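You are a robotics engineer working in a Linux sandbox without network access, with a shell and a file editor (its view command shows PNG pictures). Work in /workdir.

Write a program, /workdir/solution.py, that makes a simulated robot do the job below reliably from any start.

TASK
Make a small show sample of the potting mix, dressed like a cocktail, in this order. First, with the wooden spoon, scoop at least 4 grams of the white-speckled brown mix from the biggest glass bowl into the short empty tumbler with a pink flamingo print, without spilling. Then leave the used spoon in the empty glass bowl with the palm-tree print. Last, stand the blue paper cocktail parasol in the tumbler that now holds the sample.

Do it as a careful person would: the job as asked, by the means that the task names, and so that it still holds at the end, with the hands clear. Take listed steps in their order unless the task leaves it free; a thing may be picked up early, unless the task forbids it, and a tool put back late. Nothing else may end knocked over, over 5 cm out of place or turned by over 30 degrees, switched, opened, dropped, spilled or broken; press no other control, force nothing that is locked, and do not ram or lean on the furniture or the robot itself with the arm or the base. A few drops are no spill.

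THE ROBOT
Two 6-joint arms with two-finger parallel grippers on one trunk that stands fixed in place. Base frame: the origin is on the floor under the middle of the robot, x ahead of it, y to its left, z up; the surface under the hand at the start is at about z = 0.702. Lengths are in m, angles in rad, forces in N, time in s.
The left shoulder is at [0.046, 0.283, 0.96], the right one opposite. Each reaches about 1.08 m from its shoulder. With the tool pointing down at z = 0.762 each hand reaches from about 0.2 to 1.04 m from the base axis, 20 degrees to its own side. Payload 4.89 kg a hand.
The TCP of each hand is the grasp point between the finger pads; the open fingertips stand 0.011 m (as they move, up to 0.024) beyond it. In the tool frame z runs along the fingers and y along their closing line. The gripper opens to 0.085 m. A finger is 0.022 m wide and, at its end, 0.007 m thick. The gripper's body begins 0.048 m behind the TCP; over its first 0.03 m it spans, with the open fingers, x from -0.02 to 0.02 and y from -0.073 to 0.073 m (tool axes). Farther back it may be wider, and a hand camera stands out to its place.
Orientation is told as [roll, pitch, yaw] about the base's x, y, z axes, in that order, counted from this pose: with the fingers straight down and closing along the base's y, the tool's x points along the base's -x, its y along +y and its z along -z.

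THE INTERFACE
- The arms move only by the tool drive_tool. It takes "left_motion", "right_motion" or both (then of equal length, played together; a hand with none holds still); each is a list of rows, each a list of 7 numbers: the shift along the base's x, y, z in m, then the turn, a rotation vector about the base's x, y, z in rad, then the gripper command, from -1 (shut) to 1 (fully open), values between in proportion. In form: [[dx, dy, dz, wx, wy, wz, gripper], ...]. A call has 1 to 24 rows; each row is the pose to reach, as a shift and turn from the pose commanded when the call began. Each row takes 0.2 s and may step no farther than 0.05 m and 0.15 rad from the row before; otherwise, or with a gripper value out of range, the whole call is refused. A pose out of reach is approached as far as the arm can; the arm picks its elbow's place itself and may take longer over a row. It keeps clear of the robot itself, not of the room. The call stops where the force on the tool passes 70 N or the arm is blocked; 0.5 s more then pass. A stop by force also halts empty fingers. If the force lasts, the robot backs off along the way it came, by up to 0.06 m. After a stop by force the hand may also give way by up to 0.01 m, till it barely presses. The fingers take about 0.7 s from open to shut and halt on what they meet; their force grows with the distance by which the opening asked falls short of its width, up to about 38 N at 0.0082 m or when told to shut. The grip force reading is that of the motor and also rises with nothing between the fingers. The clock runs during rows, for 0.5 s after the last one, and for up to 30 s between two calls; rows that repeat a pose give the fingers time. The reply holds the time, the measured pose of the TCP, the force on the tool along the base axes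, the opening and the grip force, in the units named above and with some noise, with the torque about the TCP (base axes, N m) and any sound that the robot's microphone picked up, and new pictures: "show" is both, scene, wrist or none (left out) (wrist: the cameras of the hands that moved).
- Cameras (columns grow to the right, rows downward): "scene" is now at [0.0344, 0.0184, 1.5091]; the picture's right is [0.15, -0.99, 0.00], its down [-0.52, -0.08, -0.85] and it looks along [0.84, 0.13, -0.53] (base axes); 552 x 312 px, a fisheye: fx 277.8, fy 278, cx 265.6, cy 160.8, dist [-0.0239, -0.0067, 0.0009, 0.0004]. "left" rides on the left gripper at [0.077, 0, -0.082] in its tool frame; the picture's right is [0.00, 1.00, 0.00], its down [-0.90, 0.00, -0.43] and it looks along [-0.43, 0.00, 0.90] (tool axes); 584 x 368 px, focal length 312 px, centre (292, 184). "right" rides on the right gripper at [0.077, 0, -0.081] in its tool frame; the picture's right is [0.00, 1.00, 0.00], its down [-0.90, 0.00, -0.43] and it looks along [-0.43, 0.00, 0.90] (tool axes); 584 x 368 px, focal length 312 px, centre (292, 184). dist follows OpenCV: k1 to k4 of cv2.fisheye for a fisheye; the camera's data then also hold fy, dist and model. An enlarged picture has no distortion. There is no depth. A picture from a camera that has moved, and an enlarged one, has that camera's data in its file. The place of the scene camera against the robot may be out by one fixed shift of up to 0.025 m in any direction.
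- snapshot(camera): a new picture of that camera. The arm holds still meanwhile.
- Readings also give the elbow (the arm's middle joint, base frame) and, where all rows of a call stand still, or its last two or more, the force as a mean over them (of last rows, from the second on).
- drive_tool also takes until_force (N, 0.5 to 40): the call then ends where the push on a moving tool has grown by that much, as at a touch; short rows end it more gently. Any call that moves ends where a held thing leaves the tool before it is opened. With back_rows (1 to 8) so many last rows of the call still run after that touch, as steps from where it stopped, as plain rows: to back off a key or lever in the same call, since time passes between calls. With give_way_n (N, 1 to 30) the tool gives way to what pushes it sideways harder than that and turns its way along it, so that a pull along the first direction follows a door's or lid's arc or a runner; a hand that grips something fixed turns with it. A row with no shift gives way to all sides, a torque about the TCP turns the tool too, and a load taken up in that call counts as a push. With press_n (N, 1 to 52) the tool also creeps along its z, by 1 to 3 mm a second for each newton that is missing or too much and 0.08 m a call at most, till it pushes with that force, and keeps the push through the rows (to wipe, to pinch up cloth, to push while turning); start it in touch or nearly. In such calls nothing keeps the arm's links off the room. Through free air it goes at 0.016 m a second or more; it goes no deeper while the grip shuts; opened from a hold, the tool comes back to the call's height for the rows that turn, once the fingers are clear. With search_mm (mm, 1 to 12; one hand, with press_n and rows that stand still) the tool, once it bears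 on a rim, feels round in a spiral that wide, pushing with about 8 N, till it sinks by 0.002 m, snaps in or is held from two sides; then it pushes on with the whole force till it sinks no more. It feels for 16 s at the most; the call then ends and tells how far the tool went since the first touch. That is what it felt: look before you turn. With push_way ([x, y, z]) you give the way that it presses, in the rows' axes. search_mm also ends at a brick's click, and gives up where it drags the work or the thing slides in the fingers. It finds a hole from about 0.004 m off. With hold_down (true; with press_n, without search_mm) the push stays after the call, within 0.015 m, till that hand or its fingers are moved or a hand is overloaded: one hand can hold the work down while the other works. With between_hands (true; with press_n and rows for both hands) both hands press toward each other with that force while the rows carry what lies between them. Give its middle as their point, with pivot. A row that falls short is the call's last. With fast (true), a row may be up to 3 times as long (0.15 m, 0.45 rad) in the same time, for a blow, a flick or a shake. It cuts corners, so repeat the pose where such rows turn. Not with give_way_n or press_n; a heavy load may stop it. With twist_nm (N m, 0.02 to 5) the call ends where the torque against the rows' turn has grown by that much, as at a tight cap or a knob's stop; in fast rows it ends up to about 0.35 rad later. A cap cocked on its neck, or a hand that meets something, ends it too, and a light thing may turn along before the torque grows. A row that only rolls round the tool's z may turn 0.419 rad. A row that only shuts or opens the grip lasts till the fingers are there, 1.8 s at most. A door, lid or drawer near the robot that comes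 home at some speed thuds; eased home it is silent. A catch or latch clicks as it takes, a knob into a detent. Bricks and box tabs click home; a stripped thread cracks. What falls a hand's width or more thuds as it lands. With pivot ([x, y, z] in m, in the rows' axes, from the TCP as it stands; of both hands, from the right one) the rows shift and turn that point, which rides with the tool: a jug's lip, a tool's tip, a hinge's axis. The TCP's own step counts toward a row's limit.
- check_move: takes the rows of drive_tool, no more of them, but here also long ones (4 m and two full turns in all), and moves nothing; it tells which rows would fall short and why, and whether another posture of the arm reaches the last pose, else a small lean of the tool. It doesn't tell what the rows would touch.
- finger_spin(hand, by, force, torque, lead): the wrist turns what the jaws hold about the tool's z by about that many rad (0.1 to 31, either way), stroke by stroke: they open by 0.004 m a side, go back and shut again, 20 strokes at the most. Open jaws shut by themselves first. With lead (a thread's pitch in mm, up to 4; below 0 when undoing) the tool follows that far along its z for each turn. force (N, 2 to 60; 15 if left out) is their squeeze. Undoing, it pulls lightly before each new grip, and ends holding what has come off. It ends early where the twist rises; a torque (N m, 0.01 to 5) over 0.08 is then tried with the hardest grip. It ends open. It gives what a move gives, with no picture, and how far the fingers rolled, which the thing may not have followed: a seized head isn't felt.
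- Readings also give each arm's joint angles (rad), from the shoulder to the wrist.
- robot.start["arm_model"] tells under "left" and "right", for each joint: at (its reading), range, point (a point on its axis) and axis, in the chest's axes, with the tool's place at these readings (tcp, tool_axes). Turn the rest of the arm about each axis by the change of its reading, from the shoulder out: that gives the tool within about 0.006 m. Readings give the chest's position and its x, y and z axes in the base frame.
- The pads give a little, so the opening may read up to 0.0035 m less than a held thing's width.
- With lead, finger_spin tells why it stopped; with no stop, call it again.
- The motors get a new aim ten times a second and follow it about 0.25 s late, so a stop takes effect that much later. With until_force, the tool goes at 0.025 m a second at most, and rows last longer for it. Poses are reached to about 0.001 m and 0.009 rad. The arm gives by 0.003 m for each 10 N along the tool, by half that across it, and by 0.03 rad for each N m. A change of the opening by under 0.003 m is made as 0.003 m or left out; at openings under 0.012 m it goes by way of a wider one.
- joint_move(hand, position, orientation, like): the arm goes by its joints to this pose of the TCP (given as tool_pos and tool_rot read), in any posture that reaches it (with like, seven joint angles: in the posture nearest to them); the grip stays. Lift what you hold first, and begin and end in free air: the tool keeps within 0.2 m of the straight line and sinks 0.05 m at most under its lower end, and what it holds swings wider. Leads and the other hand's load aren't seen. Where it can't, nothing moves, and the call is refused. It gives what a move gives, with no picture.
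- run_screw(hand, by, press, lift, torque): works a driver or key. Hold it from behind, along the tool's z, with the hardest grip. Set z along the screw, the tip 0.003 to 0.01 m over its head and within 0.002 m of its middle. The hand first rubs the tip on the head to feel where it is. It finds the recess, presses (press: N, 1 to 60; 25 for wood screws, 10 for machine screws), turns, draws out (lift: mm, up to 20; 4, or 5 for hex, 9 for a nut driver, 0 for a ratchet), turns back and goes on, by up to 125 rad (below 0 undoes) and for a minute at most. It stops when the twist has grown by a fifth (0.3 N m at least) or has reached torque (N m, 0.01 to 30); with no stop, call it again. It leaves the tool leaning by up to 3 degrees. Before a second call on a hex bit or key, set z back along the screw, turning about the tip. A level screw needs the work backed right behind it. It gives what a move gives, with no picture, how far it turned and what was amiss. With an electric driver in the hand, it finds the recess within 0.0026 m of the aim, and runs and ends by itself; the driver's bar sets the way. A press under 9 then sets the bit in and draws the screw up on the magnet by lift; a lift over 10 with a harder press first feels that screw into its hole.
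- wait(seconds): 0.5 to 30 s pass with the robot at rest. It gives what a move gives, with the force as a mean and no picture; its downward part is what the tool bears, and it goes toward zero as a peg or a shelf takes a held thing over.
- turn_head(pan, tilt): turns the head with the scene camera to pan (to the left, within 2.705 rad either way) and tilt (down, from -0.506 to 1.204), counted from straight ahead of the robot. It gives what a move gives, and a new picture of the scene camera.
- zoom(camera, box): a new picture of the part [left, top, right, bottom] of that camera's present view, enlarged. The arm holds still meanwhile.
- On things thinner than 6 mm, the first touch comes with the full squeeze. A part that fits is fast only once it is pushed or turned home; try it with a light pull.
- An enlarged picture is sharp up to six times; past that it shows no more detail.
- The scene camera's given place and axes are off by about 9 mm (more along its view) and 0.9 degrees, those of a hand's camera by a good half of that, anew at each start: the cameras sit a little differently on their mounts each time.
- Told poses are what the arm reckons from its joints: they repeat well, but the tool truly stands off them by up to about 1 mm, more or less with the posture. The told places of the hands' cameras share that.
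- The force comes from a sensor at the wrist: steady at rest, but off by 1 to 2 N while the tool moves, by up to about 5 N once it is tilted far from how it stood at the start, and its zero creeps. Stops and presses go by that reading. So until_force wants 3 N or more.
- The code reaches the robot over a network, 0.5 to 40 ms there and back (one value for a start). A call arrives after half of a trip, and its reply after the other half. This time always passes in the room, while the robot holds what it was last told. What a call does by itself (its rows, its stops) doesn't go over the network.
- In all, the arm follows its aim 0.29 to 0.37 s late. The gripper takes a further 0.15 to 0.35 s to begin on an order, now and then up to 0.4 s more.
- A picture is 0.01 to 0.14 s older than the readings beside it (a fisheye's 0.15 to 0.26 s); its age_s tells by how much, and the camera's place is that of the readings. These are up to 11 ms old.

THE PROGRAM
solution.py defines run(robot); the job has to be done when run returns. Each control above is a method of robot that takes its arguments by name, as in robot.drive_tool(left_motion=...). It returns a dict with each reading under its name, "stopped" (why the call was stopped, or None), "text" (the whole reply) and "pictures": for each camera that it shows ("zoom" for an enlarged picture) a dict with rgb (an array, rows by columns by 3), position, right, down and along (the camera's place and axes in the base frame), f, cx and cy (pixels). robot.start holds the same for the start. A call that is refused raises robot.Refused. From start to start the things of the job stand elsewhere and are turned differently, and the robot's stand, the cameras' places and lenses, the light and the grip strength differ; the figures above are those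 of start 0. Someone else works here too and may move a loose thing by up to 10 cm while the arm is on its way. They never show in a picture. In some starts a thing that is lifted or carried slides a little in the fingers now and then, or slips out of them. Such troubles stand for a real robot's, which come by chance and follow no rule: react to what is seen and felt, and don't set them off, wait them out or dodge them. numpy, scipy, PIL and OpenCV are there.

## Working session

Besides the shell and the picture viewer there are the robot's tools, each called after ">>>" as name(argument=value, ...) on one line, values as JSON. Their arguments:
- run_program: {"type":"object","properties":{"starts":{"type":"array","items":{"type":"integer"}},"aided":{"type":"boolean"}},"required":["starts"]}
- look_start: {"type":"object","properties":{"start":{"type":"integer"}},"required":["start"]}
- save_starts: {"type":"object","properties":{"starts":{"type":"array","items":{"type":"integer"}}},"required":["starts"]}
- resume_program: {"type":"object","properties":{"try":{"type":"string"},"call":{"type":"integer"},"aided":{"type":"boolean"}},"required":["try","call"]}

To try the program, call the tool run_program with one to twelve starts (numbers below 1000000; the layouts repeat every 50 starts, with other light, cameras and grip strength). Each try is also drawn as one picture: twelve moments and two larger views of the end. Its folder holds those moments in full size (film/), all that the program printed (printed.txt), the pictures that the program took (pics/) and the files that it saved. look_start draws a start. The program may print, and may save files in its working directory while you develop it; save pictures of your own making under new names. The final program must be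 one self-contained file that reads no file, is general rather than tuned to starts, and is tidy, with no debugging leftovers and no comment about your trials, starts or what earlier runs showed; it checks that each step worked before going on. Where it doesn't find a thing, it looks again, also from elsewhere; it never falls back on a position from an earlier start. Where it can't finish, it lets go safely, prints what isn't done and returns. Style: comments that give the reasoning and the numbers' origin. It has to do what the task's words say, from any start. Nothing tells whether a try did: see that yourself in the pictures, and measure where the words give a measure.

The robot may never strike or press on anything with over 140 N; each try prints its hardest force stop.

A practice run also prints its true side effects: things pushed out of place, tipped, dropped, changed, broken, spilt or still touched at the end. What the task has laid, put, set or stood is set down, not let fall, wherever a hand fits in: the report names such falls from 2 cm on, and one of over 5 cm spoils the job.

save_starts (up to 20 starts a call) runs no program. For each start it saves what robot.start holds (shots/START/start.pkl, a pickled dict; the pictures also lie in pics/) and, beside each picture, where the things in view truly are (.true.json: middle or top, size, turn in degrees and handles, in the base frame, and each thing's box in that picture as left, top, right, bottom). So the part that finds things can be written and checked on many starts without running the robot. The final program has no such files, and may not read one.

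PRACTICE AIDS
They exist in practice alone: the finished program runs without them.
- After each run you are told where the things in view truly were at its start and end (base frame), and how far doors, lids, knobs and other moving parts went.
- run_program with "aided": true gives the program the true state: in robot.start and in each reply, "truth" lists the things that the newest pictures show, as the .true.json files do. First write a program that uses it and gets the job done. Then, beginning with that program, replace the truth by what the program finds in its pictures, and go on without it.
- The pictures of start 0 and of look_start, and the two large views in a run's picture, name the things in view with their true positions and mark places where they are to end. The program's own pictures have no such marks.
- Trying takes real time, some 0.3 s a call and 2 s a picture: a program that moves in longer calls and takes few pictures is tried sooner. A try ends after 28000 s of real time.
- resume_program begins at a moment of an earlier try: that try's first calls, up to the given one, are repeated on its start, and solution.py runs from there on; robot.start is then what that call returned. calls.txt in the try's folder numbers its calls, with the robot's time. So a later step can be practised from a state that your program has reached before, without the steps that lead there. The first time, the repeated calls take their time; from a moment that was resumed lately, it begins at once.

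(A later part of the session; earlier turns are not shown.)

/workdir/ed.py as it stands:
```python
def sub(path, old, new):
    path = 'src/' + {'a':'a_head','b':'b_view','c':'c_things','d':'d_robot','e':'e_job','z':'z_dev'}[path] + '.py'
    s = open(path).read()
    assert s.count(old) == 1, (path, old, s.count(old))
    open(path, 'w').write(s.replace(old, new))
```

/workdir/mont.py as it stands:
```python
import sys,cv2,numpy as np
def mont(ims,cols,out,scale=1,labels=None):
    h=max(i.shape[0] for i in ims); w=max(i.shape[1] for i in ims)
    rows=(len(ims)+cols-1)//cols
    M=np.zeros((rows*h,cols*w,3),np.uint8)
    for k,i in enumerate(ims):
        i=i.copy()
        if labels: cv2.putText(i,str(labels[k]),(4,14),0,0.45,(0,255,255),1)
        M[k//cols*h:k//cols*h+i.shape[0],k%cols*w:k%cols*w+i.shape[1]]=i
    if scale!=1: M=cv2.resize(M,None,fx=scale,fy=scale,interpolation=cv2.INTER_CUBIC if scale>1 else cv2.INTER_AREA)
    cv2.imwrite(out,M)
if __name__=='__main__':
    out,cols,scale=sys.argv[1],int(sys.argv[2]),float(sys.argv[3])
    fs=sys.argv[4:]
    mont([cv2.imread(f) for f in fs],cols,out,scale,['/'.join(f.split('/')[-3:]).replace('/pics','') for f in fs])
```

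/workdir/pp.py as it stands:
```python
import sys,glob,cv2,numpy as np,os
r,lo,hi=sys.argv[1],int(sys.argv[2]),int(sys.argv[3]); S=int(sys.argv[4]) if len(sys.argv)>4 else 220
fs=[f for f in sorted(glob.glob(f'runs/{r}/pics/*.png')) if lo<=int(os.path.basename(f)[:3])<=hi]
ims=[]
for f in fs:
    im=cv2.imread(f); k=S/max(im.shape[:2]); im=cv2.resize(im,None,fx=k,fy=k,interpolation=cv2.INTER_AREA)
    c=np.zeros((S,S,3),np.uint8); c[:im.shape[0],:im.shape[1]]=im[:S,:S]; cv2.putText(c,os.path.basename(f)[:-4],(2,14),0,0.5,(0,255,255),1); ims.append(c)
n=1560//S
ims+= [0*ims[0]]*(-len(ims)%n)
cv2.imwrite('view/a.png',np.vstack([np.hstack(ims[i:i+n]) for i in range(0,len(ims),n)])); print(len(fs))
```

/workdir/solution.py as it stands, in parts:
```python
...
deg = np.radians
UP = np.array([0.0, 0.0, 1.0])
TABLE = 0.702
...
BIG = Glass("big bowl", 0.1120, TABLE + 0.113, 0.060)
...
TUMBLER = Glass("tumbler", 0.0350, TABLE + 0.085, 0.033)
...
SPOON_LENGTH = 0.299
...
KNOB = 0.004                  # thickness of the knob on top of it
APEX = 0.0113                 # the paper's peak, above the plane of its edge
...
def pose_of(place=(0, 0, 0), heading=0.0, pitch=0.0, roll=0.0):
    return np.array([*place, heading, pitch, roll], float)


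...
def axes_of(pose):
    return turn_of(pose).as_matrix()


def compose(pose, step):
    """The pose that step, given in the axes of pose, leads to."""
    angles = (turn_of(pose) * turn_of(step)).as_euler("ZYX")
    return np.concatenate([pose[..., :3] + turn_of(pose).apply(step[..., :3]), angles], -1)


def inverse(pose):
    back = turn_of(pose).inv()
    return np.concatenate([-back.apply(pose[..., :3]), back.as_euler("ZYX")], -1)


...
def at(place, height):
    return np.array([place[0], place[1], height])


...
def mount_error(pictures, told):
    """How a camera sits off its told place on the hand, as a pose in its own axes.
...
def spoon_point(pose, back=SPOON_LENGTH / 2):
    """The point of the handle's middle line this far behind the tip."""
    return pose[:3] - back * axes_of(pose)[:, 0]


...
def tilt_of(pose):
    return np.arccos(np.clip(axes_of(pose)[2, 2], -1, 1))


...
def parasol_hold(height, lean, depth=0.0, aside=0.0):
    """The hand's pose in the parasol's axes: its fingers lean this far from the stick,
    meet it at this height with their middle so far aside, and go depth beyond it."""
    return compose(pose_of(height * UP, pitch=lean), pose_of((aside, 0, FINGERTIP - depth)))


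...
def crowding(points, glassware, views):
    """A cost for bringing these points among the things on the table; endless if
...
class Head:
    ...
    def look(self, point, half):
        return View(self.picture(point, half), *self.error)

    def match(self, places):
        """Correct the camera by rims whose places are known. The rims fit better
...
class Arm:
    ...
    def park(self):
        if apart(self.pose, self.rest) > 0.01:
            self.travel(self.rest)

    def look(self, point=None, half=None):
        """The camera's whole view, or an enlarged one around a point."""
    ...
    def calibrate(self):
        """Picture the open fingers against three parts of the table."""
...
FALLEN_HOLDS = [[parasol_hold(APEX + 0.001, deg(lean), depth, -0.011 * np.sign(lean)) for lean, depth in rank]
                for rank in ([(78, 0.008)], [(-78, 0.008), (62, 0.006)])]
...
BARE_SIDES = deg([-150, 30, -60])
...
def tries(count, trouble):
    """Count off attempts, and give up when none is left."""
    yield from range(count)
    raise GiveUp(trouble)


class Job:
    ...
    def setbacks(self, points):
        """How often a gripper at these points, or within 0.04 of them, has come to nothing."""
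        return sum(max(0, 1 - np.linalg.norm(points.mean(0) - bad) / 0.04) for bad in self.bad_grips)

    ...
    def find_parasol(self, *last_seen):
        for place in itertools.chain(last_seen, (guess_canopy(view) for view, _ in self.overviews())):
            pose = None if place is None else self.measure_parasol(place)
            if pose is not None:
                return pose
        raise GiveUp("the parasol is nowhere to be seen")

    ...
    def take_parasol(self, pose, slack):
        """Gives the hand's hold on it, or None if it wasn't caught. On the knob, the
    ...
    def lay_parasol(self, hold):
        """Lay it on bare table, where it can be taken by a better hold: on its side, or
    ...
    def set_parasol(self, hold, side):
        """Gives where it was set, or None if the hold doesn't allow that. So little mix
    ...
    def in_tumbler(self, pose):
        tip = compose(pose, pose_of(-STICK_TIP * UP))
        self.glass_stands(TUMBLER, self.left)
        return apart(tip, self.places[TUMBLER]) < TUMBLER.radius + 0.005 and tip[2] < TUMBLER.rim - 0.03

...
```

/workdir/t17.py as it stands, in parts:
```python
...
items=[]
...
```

View /workdir/view/a.png

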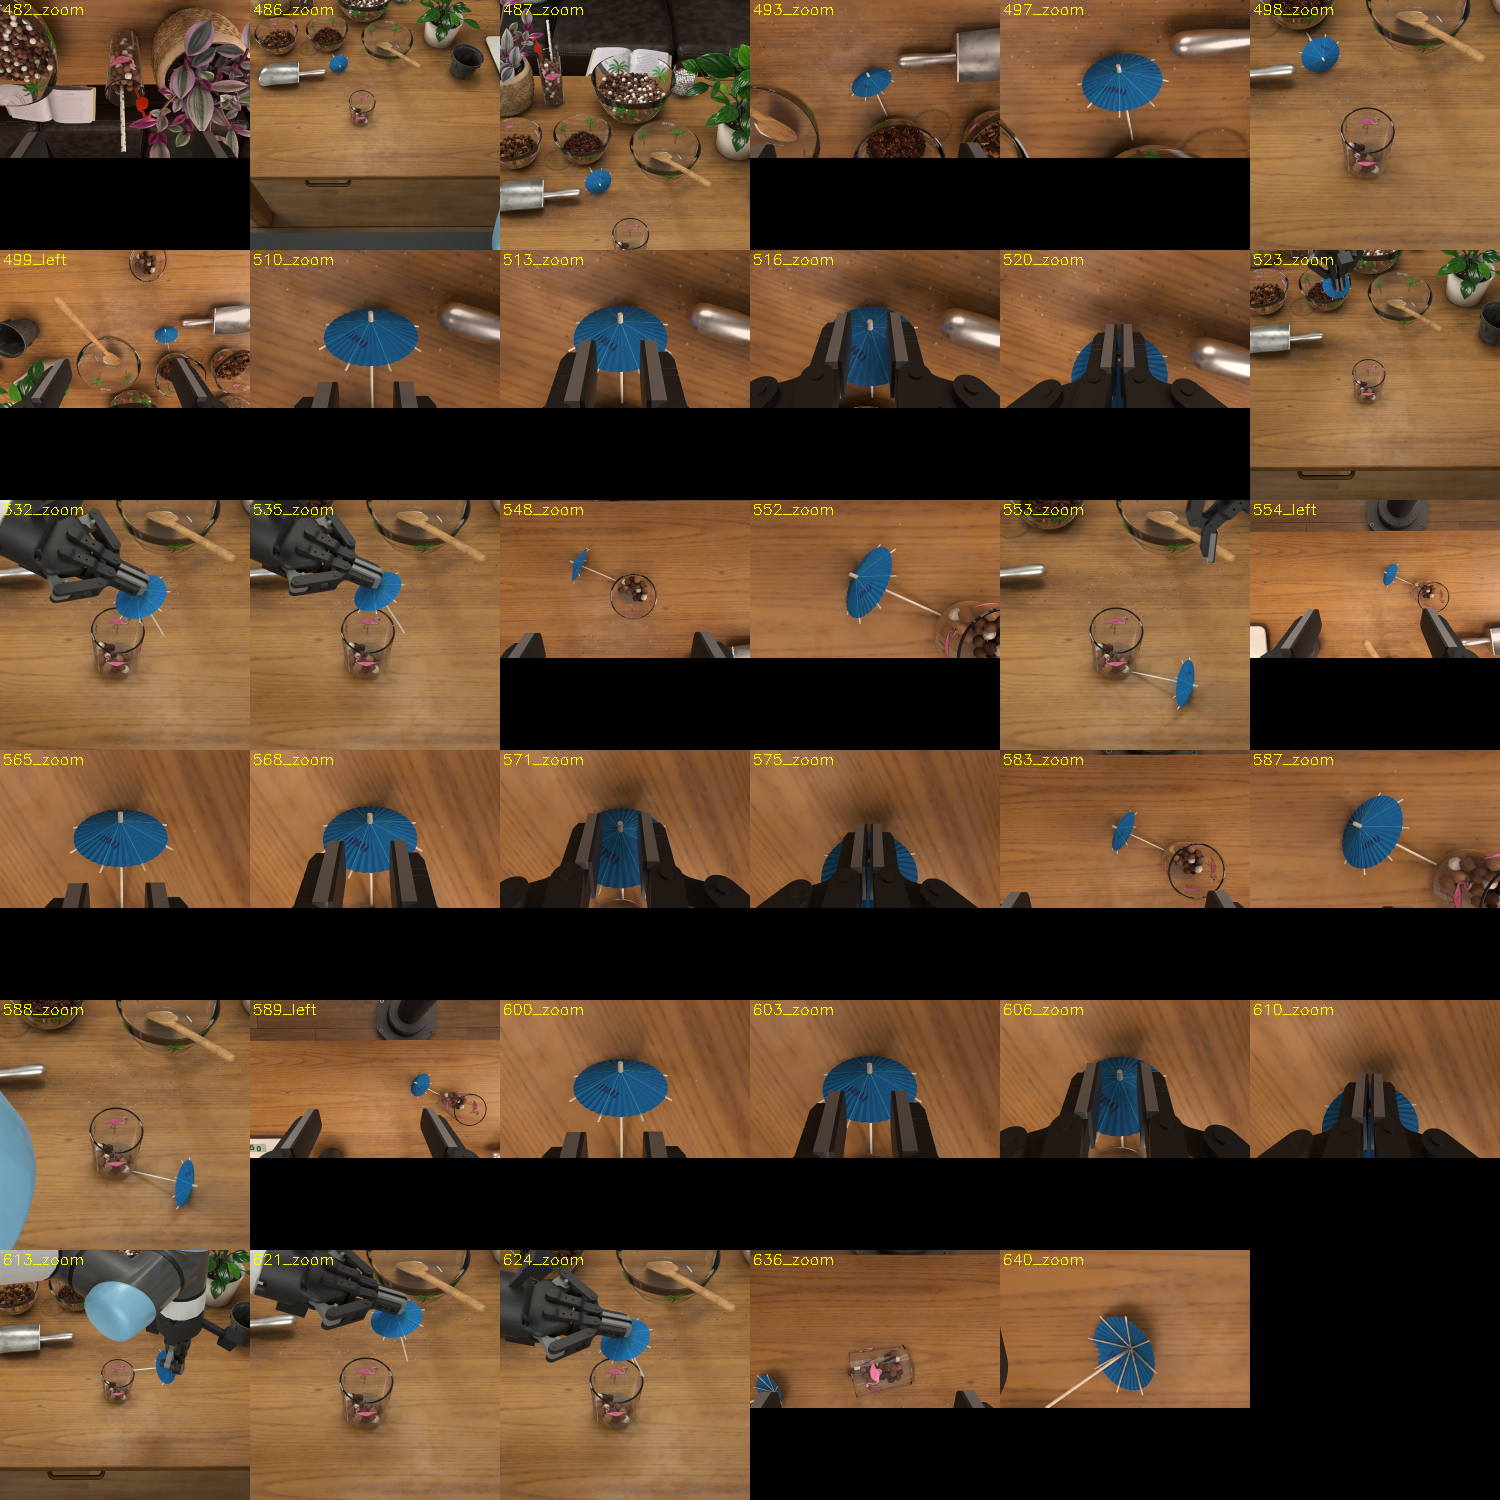

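```bash
cd /workdir && cat runs/101_start35/pics/520_zoom.json | tr -d '\n ' | cut -c1-600; echo; python3 - <<'EOF'
import glob,os
calls=[l.split() for l in open('runs/101_start35/calls.txt')]
pc=[c for c in calls if c[3] in('zoom','snapshot','turn_head')]
ps=[os.path.basename(f) for f in sorted(glob.glob('runs/101_start35/pics/*.png')) if not os.path.basename(f).startswith('000')]
print(len(pc),len(ps))
for c,p in zip(pc,ps):
    if 440<int(p[:3])<630: print(c[0],c[1],p,end=' | ')
print()
print([ (c[0],c[1],c[3]) for c in calls[:12]])
EOF
```

```text
{"position":[0.572,0.0075,0.8447],"right":[-0.3511,0.9351,-0.0485],"down":[0.889,0.3492,0.2961],"along":[0.2938,0.0608,-0.9539],"f":446.2,"cx":291.3,"cy":104.5,"age_s":0.047}

198 198
406 359.0 443_zoom.png | 410 360.6 447_zoom.png | 418 363.5 455_zoom.png | 421 364.6 458_zoom.png | 424 365.8 461_zoom.png | 428 369.4 465_zoom.png | 431 374.8 469_zoom.png | 444 382.4 482_zoom.png | 448 387.1 486_zoom.png | 449 387.2 487_zoom.png | 455 391.4 493_zoom.png | 459 392.9 497_zoom.png | 460 393.3 498_zoom.png | 461 393.4 499_left.png | 471 401.2 510_zoom.png | 474 403.9 513_zoom.png | 477 406.3 516_zoom.png | 481 409.9 520_zoom.png | 484 412.4 523_zoom.png | 492 416.7 532_zoom.png | 495 417.9 535_zoom.png | 508 429.3 548_zoom.png | 512 431.0 552_zoom.png | 513 431.3 553_zoom.png | 514 431.4 554_left.png | 524 441.1 565_zoom.png | 527 443.8 568_zoom.png | 530 446.2 571_zoom.png | 534 449.7 575_zoom.png | 542 456.4 583_zoom.png | 546 457.9 587_zoom.png | 547 458.3 588_zoom.png | 548 458.4 589_left.png | 558 468.0 600_zoom.png | 561 470.7 603_zoom.png | 564 473.1 606_zoom.png | 568 476.5 610_zoom.png | 571 479.1 613_zoom.png | 579 482.9 621_zoom.png | 582 484.0 624_zoom.png | 
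[('1', '1.1', 'turn_head'), ('2', '1.2', 'check_move'), ('3', '3.2', 'drive_tool'), ('4', '3.2', 'snapshot'), ('5', '3.3', 'check_move'), ('6', '4.3', 'drive_tool'), ('7', '4.3', 'snapshot'), ('8', '4.4', 'check_move'), ('9', '5.8', 'drive_tool'), ('10', '5.8', 'snapshot'), ('11', '5.9', 'check_move'), ('12', '6.0', 'check_move')]
```

```bash
cd /workdir && cat > t51.py <<'EOF'
exec(open('lib.py').read())
import json
ps=[]
for n in ('004','007','011'):
    p=json.load(open(f'runs/101_start35/pics/{n}_left.json')); p['rgb']=cv2.imread(f'runs/101_start35/pics/{n}_left.png')[:,:,::-1]; ps.append(p)
hand=pose_of((0.36,0.45,1.08),pitch=0.5)
print(repr(mount_error(ps,(np.array(ps[-1]['position'])-hand[:3])@axes_of(hand)).tolist()))
EOF
M=$(python3 t51.py); echo $M
cat > exp_res.py <<EOF


def run(robot):
    spy = Spy(robot)
    try:
        st = dict(spy.wait(seconds=0.5)); st['pictures'] = {s: spy.snapshot(camera=s)['pictures'][s] for s in ('left', 'right')}
        spy.start = st
        j = Job(spy); arm = j.left; arm.mount = np.array($M); arm.width = 0
        j.head.look(np.array([0.6, -0.05, 0.75]), 0.4)
        j.places = {g: at(tc(n), g.rim) for g, n in NAMES.items()}; j.head.match(j.places)
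        arm.taken_at = arm.place; arm.cruise = TABLE
        hold = FALLEN_HOLDS[0][0]
        pose = j.set_parasol(hold, BARE_SIDES[0])
        if pose is None: print('laid'); pose = j.lay_parasol(hold)
        pose = j.find_parasol(pose[:3]); print(j.in_tumbler(pose), dg(tilt_of(pose)))
        arm.park(); j.head.look(j.places[TUMBLER], 0.2)
    except Exception: traceback.print_exc(file=LOG); print(traceback.format_exc()[-300:])
EOF
cat src/*_*.py exp_res.py > solution.py
```

```text
Traceback (most recent call last):
  File "/workdir/t51.py", line 5, in <module>
    p=json.load(open(f'runs/101_start35/pics/{n}_left.json')); p['rgb']=cv2.imread(f'runs/101_start35/pics/{n}_left.png')[:,:,::-1]; ps.append(p)
                ~~~~^^^^^^^^^^^^^^^^^^^^^^^^^^^^^^^^^^^^^^^^
FileNotFoundError: [Errno 2] No such file or directory: 'runs/101_start35/pics/011_left.json'
```

>>> resume_program(try="101_start35", call=483, aided=true)

```text
start 35: the program ran to its end; ended at 415 s after 4 calls; force stops 0; side effects: parasol is still touched; picture: runs/103_start35/film.png
truly, at the start (base frame, m): wooden spoon middle [0.595, -0.115, 0.71], turned 88.0 degrees; big palm-print bowl middle [0.95, -0.056, 0.758], turned -90.0 degrees; flamingo tumbler middle [0.476, -0.036, 0.745], turned -1.0 degrees; medium palm-print bowl middle [0.725, -0.125, 0.742], turned -85.0 degrees; paper cocktail parasol middle [0.971, 0.169, 0.83], turned -85.0 degrees; flour scoop middle [0.615, 0.18, 0.723], turned -86.0 degrees; small nursery pot middle [0.645, -0.37, 0.744], turned -90.0 degrees; plain glass tumbler middle [0.665, 0.375, 0.745], turned -20.0 degrees; small flamingo bowl middle [0.76, 0.245, 0.738], turned -35.0 degrees; potted climbing plant middle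 [0.84, -0.32, 0.815], turned -90.0 degrees; small palm-print bowl middle [0.775, 0.075, 0.738], turned -70.0 degrees
truly, at the end (base frame, m): wooden spoon middle [0.651, -0.149, 0.789], turned 18.0 degrees; big palm-print bowl middle [0.95, -0.056, 0.758], turned -90.0 degrees; flamingo tumbler middle [0.476, -0.036, 0.745], turned -1.0 degrees; medium palm-print bowl middle [0.725, -0.125, 0.742], turned -85.0 degrees; paper cocktail parasol middle [0.677, 0.044, 0.854], turned -93.0 degrees; small palm-print bowl middle [0.775, 0.075, 0.738], turned -70.0 degrees; flour scoop middle [0.615, 0.18, 0.723], turned -86.0 degrees; small flamingo bowl middle [0.76, 0.245, 0.738], turned -35.0 degrees; left table drawer middle [0.505, 0.057, 0.597], slid to 0.0 (shut 0.0, open 0.3); plain glass tumbler middle [0.665, 0.375, 0.745], turned -20.0 degrees; tall flamingo glass middle [0.979, 0.17, 0.782], turned -90.0 degrees; potted climbing plant middle [0.84, -0.32, 0.815], turned -90.0 degrees; palm-print tumbler middle [0.79, 0.385, 0.745], turned 0.0 degrees; small nursery pot middle [0.645, -0.37, 0.744], turned -90.0 degrees; potted tradescantia middle [0.959, 0.308, 0.863], turned -90.0 degrees
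truly, parts that move: left table drawer slides from 0 (shut) to 300 (open) mm: 0 at the start, 0 to 0 on the way, 0 at the end; right table drawer slides from 0 (shut) to 300 (open) mm: 0 at the start, 0 to 0 on the way, 0 at the end; kitchen scale tare button slides from 0 (shut) to 2 (open) mm: -0 at the start, -0 to -0 on the way, -0 at the end
Traceback (most recent call last):
  File "solution.py", line 1672, in run
    j = Job(spy); arm = j.left; arm.mount = np.array(); arm.width = 0
                                            ~~~~~~~~^^
TypeError: array() missing required argument 'object' (pos 0)
```

```bash
cd /workdir && ls runs/101_start35/pics/0[01]*_left.png && ls runs | tail -3 && grep -n "np.array(" exp_res.py && grep -n "def on_knob" -A3 src/c_things.py
```

```text
runs/101_start35/pics/000_left.png
runs/101_start35/pics/004_left.png
runs/101_start35/pics/007_left.png
runs/101_start35/pics/010_left.png
102_start405
102_start407
103_start35
8:        j = Job(spy); arm = j.left; arm.mount = np.array(); arm.width = 0
9:        j.head.look(np.array([0.6, -0.05, 0.75]), 0.4)
283:def on_knob(hold):
284-    """Whether the fingertips are at the paper's peak, rather than at its edge or on the stick."""
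285-    return np.linalg.norm(compose(hold, pose_of(-FINGERTIP * UP))[:3] - APEX * UP) < 0.02
286-
```

```bash
cd /workdir && sed -i "s/'011'/'010'/" t51.py && M=$(python3 t51.py) && echo "$M" && sed -i "s/arm.mount = np.array()/arm.mount = np.array($M)/" exp_res.py && grep -n "arm.mount" exp_res.py && cat src/*_*.py exp_res.py > solution.py && python3 -c "import ast;ast.parse(open('solution.py').read())" && echo ok
```

```text
[0.004925000000000023, -0.0026452690377887114, 0.005442113663783148, 0.0085, 0.0, 0.0]
8:        j = Job(spy); arm = j.left; arm.mount = np.array([0.004925000000000023, -0.0026452690377887114, 0.005442113663783148, 0.0085, 0.0, 0.0]); arm.width = 0
ok
```

>>> resume_program(try="101_start35", call=483, aided=true)

```text
start 35: the program ran to its end; ended at 419 s after 17 calls; force stops 0; side effects: none; picture: runs/104_start35/film.png
truly, at the start (base frame, m): wooden spoon middle [0.595, -0.115, 0.71], turned 88.0 degrees; big palm-print bowl middle [0.95, -0.056, 0.758], turned -90.0 degrees; flamingo tumbler middle [0.476, -0.036, 0.745], turned -1.0 degrees; medium palm-print bowl middle [0.725, -0.125, 0.742], turned -85.0 degrees; paper cocktail parasol middle [0.971, 0.169, 0.83], turned -85.0 degrees; flour scoop middle [0.615, 0.18, 0.723], turned -86.0 degrees; small nursery pot middle [0.645, -0.37, 0.744], turned -90.0 degrees; plain glass tumbler middle [0.665, 0.375, 0.745], turned -20.0 degrees; small flamingo bowl middle [0.76, 0.245, 0.738], turned -35.0 degrees; potted climbing plant middle [0.84, -0.32, 0.815], turned -90.0 degrees; small palm-print bowl middle [0.775, 0.075, 0.738], turned -70.0 degrees
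truly, at the end (base frame, m): wooden spoon middle [0.651, -0.149, 0.789], turned 18.0 degrees; big palm-print bowl middle [0.95, -0.056, 0.758], turned -90.0 degrees; flamingo tumbler middle [0.476, -0.036, 0.745], turned -1.0 degrees; medium palm-print bowl middle [0.725, -0.125, 0.742], turned -85.0 degrees; paper cocktail parasol middle [0.684, 0.049, 0.72], turned -75.0 degrees; left table drawer middle [0.505, 0.057, 0.597], slid to 0.0 (shut 0.0, open 0.3); flour scoop middle [0.615, 0.18, 0.723], turned -86.0 degrees; small palm-print bowl middle [0.775, 0.075, 0.738], turned -70.0 degrees; small nursery pot middle [0.645, -0.37, 0.744], turned -90.0 degrees
truly, parts that move: left table drawer slides from 0 (shut) to 300 (open) mm: 0 at the start, 0 to 0 on the way, 0 at the end
e(part, **options) for part in np.split(poses, calls))
  File "solution.py", line 825, in <genexpr>
    return all(self.drive(part, **options) for part in np.split(poses, calls))
               ~~~~~~~~~~^^^^^^^^^^^^^^^^^
  File "solution.py", line 791, in drive
    raise Slipped
<run_path>.Slipped
```

```bash
cd /workdir && cat runs/104_start35/log.txt | cut -c1-200; cat runs/104_start35/calls.txt | tail -18 | tr '\n' ';'; python3 pp.py 104_start35 0 900 300
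```

```text
414.0 head True [17 -7 -3] ('big bowl', [950, -56], array([0, 0])) ('empty bowl', [725, -125], array([0, 0])) ('tumbler', [476, -36], array([0, 0]))
414.0   knob 3 lean 78.0 123.8 q 0.00 was [-121    7  -42] now [-148    7   71] tilt 115.2 70
414.0   easiest 1 26 78.0 [ 59.2  72.4 -16.5]
Traceback (most recent call last):
  File "solution.py", line 1677, in run
    pose = j.set_parasol(hold, BARE_SIDES[0])
  File "solution.py", line 1623, in g
    r = f(*a, **k); after(r, *a, **k); return r
  File "solution.py", line 1526, in set_parasol
    if self.close_in(arm, stages, still):
       ~~~~~~~~~~~~~^^^^^^^^^^^^^^^^^^^^
  File "solution.py", line 1129, in close_in
    if not (go(stage, pace=pace, touch=touch) and all_still()):
            ~~^^^^^^^^^^^^^^^^^^^^^^^^^^^^^^^
  File "solution.py", line 845, in travel
    return self.move(*way, pace=pace, touch=touch)
           ~~~~~~~~~^^^^^^^^^^^^^^^^^^^^^^^^^^^^^^
  File "solution.py", line 825, in move
    return all(self.drive(part, **options) for part in np.split(poses, calls))
  File "solution.py", line 825, in <genexpr>
    return all(self.drive(part, **options) for part in np.split(poses, calls))
               ~~~~~~~~~~^^^^^^^^^^^^^^^^^
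  File "solution.py", line 791, in drive
    raise Slipped
<run_path>.Slipped
483 411.8 s drive_tool;484 412.9 s wait;485 412.9 s snapshot;486 412.9 s snapshot;487 414.0 s turn_head;488 414.0 s zoom;489 414.1 s zoom;490 414.1 s zoom;491 414.1 s zoom;492 414.9 s zoom;493 414.9 s zoom;494 415.2 s check_move;495 415.2 s check_move;496 415.2 s check_move;497 415.3 s check_move;498 415.3 s check_move;499 415.3 s check_move;500 419.4 s drive_tool;9
```

View /workdir/view/a.png

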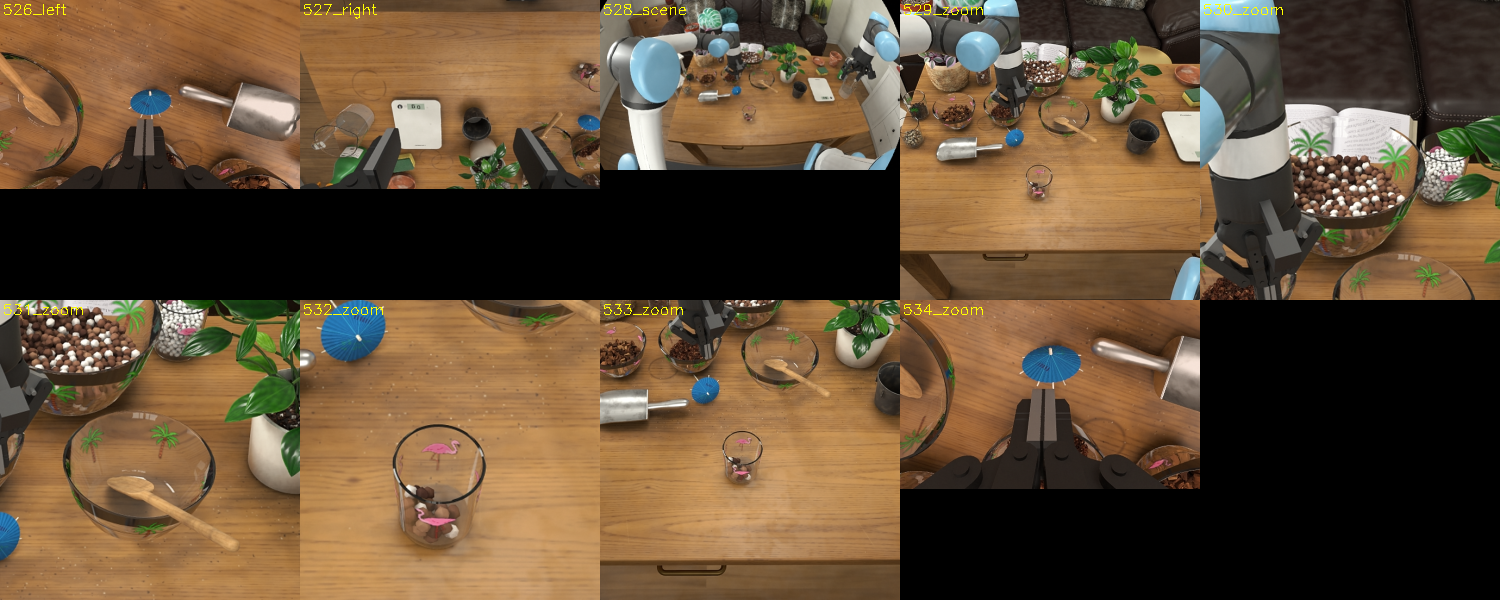

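```bash
cd /workdir && sed -n 566,584p runs/101_start35/calls.txt | tr '\n' ';'; sed -i "s/st = dict(spy.wait(seconds=0.5))/st = dict(spy.start)/" exp_res.py && cat src/*_*.py exp_res.py > solution.py; ls runs/103_start35/pics | tr '\n' ' '
```

```text
566 474.6 s drive_tool;567 476.5 s drive_tool;568 476.5 s zoom;569 476.6 s check_move;570 479.0 s drive_tool;571 479.1 s zoom;572 479.2 s check_move;573 479.3 s check_move;574 479.3 s check_move;575 479.3 s check_move;576 479.4 s check_move;577 479.4 s check_move;578 482.9 s drive_tool;579 482.9 s zoom;580 483.0 s check_move;581 484.0 s drive_tool;582 484.0 s zoom;583 484.1 s check_move;584 485.2 s drive_tool;525_left.json 525_left.png 526_right.json 526_right.png 527_scene.json 527_scene.png 
```

>>> resume_program(try="101_start35", call=570, aided=true)

```text
start 35: the program ran to its end; ended at 486 s after 16 calls; force stops 0; side effects: none; picture: runs/105_start35/film.png
truly, at the start (base frame, m): wooden spoon middle [0.595, -0.115, 0.71], turned 88.0 degrees; big palm-print bowl middle [0.95, -0.056, 0.758], turned -90.0 degrees; flamingo tumbler middle [0.476, -0.036, 0.745], turned -1.0 degrees; medium palm-print bowl middle [0.725, -0.125, 0.742], turned -85.0 degrees; paper cocktail parasol middle [0.971, 0.169, 0.83], turned -85.0 degrees; flour scoop middle [0.615, 0.18, 0.723], turned -86.0 degrees; small nursery pot middle [0.645, -0.37, 0.744], turned -90.0 degrees; plain glass tumbler middle [0.665, 0.375, 0.745], turned -20.0 degrees; small flamingo bowl middle [0.76, 0.245, 0.738], turned -35.0 degrees; potted climbing plant middle [0.84, -0.32, 0.815], turned -90.0 degrees; small palm-print bowl middle [0.775, 0.075, 0.738], turned -70.0 degrees
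truly, at the end (base frame, m): wooden spoon middle [0.654, -0.154, 0.788], turned 31.0 degrees; big palm-print bowl middle [0.95, -0.056, 0.758], turned -90.0 degrees; flamingo tumbler middle [0.476, -0.036, 0.745], turned -1.0 degrees; medium palm-print bowl middle [0.725, -0.125, 0.742], turned -85.0 degrees; paper cocktail parasol middle [0.615, 0.02, 0.72], turned -70.0 degrees; left table drawer middle [0.505, 0.057, 0.597], slid to 0.0 (shut 0.0, open 0.3); flour scoop middle [0.615, 0.18, 0.723], turned -86.0 degrees; small palm-print bowl middle [0.775, 0.075, 0.738], turned -70.0 degrees; small nursery pot middle [0.645, -0.37, 0.744], turned -90.0 degrees
truly, parts that move: left table drawer slides from 0 (shut) to 300 (open) mm: 0 at the start, 0 to 0 on the way, 0 at the end; right table drawer slides from 0 (shut) to 300 (open) mm: 0 at the start, 0 to 0 on the way, 0 at the end
e(part, **options) for part in np.split(poses, calls))
  File "solution.py", line 825, in <genexpr>
    return all(self.drive(part, **options) for part in np.split(poses, calls))
               ~~~~~~~~~~^^^^^^^^^^^^^^^^^
  File "solution.py", line 791, in drive
    raise Slipped
<run_path>.Slipped
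```

```bash
cd /workdir && grep -v "^  \(File\|  \)" runs/105_start35/log.txt | cut -c1-200; python3 pp.py 105_start35 0 900 380
```

```text
479.5 head True [17 -8  0] ('big bowl', [950, -56], array([0, 0])) ('empty bowl', [725, -125], array([0, 0])) ('tumbler', [476, -36], array([0, 0]))
479.5   knob 3 lean 78.0 123.8 q 0.00 was [-229  -87  -70] now [-243  -87  129] tilt 137.5 70
479.5   easiest 1 26 78.0 [ 55.9  72.1 -14.8]
Traceback (most recent call last):
<run_path>.Slipped
9
```

View /workdir/view/a.png

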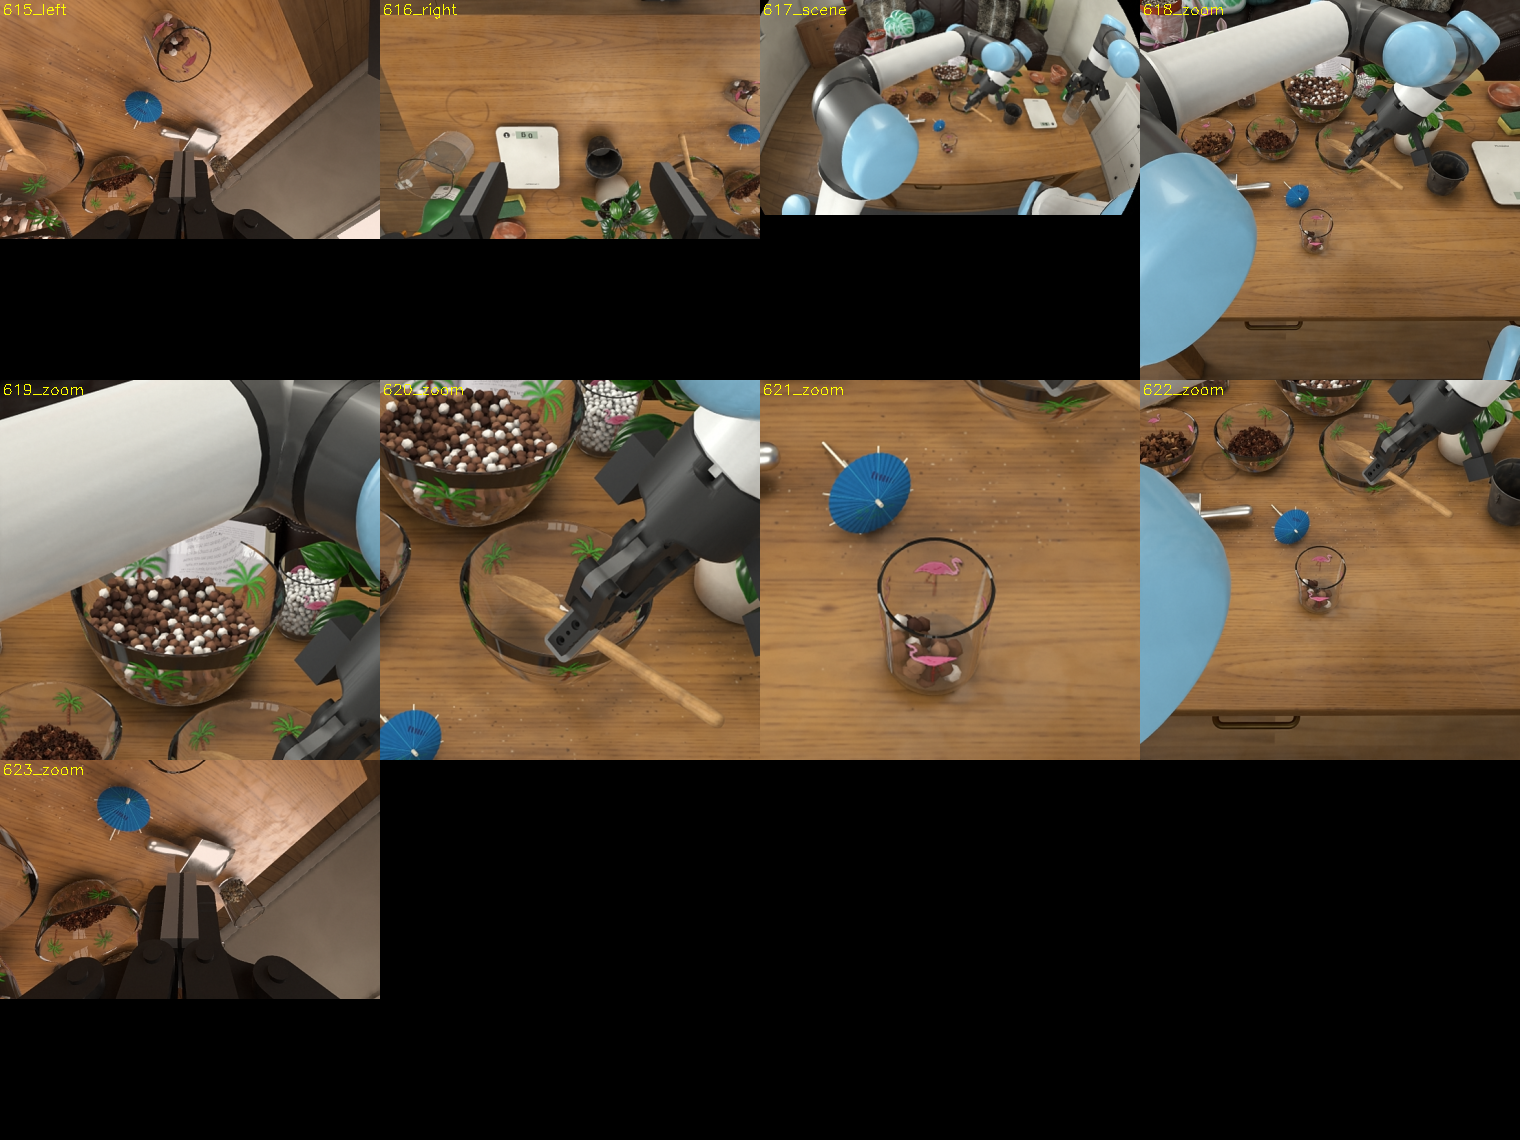

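```bash
cd /workdir && cat > p7.py <<'EOF'
from ed import sub
sub('c', '''def spoon_outline(poses, eye, length=SPOON_LENGTH):''', '''def spoon_gap(points, pose):
    """The least distance of the points from the spoon's middle line."""
    backs = np.clip((pose[:3] - points) @ axes_of(pose)[:, 0], 0, SPOON_LENGTH)
    return np.linalg.norm(points - spoon_point(pose, backs[:, None]), axis=1).min()


def spoon_outline(poses, eye, length=SPOON_LENGTH):''')
sub('e', '''            return 2 * (strain + self.setbacks(points)) + sum(crowding(p, glassware, [view]) for p in way_in)
''', '''            # The spoon's handle juts out of its bowl, and to the cameras it looks like bare table.
            risks = [crowding(p, glassware, [view]) + 30 * max(0, 0.03 - spoon_gap(p, self.spoon)) for p in way_in]
            return 2 * (strain + self.setbacks(points)) + sum(risks)
''')
sub('e', 'for count in tries(14, "the parasol', 'for count in tries(20, "the parasol')
EOF
python3 p7.py && awk 'length>112{print FILENAME": "FNR": "length}' src/[a-y]_*.py
cat > exp_swing2.py <<'EOF'


def run(robot):
    spy = Spy(robot)
    try:
        j = Job(spy); arm = j.left; arm.calibrate(); j.right.park()
        j.head.look(np.array([0.6, -0.05, 0.75]), 0.4)
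        j.places = {g: at(tc(n), g.rim) for g, n in NAMES.items()}; j.head.match(j.places)
        j.spoon = pose_of((0.6, -0.6, 0.71))
        rng = np.random.default_rng(int(abs(j.places[TUMBLER][0]) * 1e5 + j.places[BIG][0] * 1e4))
        pose = j.find_parasol()
        with suppress(Slipped):
            hold = j.take_parasol(pose, 0.002)
            if hold is not None: pose = j.lay_parasol(hold)
        pose = j.find_parasol(pose[:3])
        keep_holds = list(FALLEN_HOLDS)
        for k in range(4):
            real, told = [(50, 78), (56, 78), (45, 78), (88, 65), (-78, -78), (-60, -78)][rng.integers(6)]
            FALLEN_HOLDS[:] = [[parasol_hold(APEX + 0.001, deg(real), 0.006, -0.011 * np.sign(real))]]
            with suppress(Slipped):
                hold = j.take_parasol(pose, 0.003)
                log('STAGED', real, told, hold is not None)
                if hold is not None:
                    knob = pose_of(compose(inverse(hold), pose_of((APEX + KNOB / 2) * UP))[:3])
                    wrong = inverse(compose(knob + pose_of(pitch=deg(real - told)), inverse(hold) - knob))
                    at_ = j.set_parasol(wrong, BARE_SIDES[0])
                    pose = j.lay_parasol(wrong) if at_ is None else at_
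            pose = j.find_parasol(pose[:3])
            if j.in_tumbler(pose):
                print(real, told, 'in', dg(tilt_of(pose))); break
            print(real, told, 'not in', end='; ')
        arm.park(); j.head.look(j.places[TUMBLER], 0.2)
    except Exception: traceback.print_exc(file=LOG); print(traceback.format_exc()[-150:])
EOF
cat src/*_*.py exp_swing2.py > solution.py; python3 -c "import ast;ast.parse(open('solution.py').read())" && echo ok
```

```text
src/e_job.py: 468: 115
ok
```

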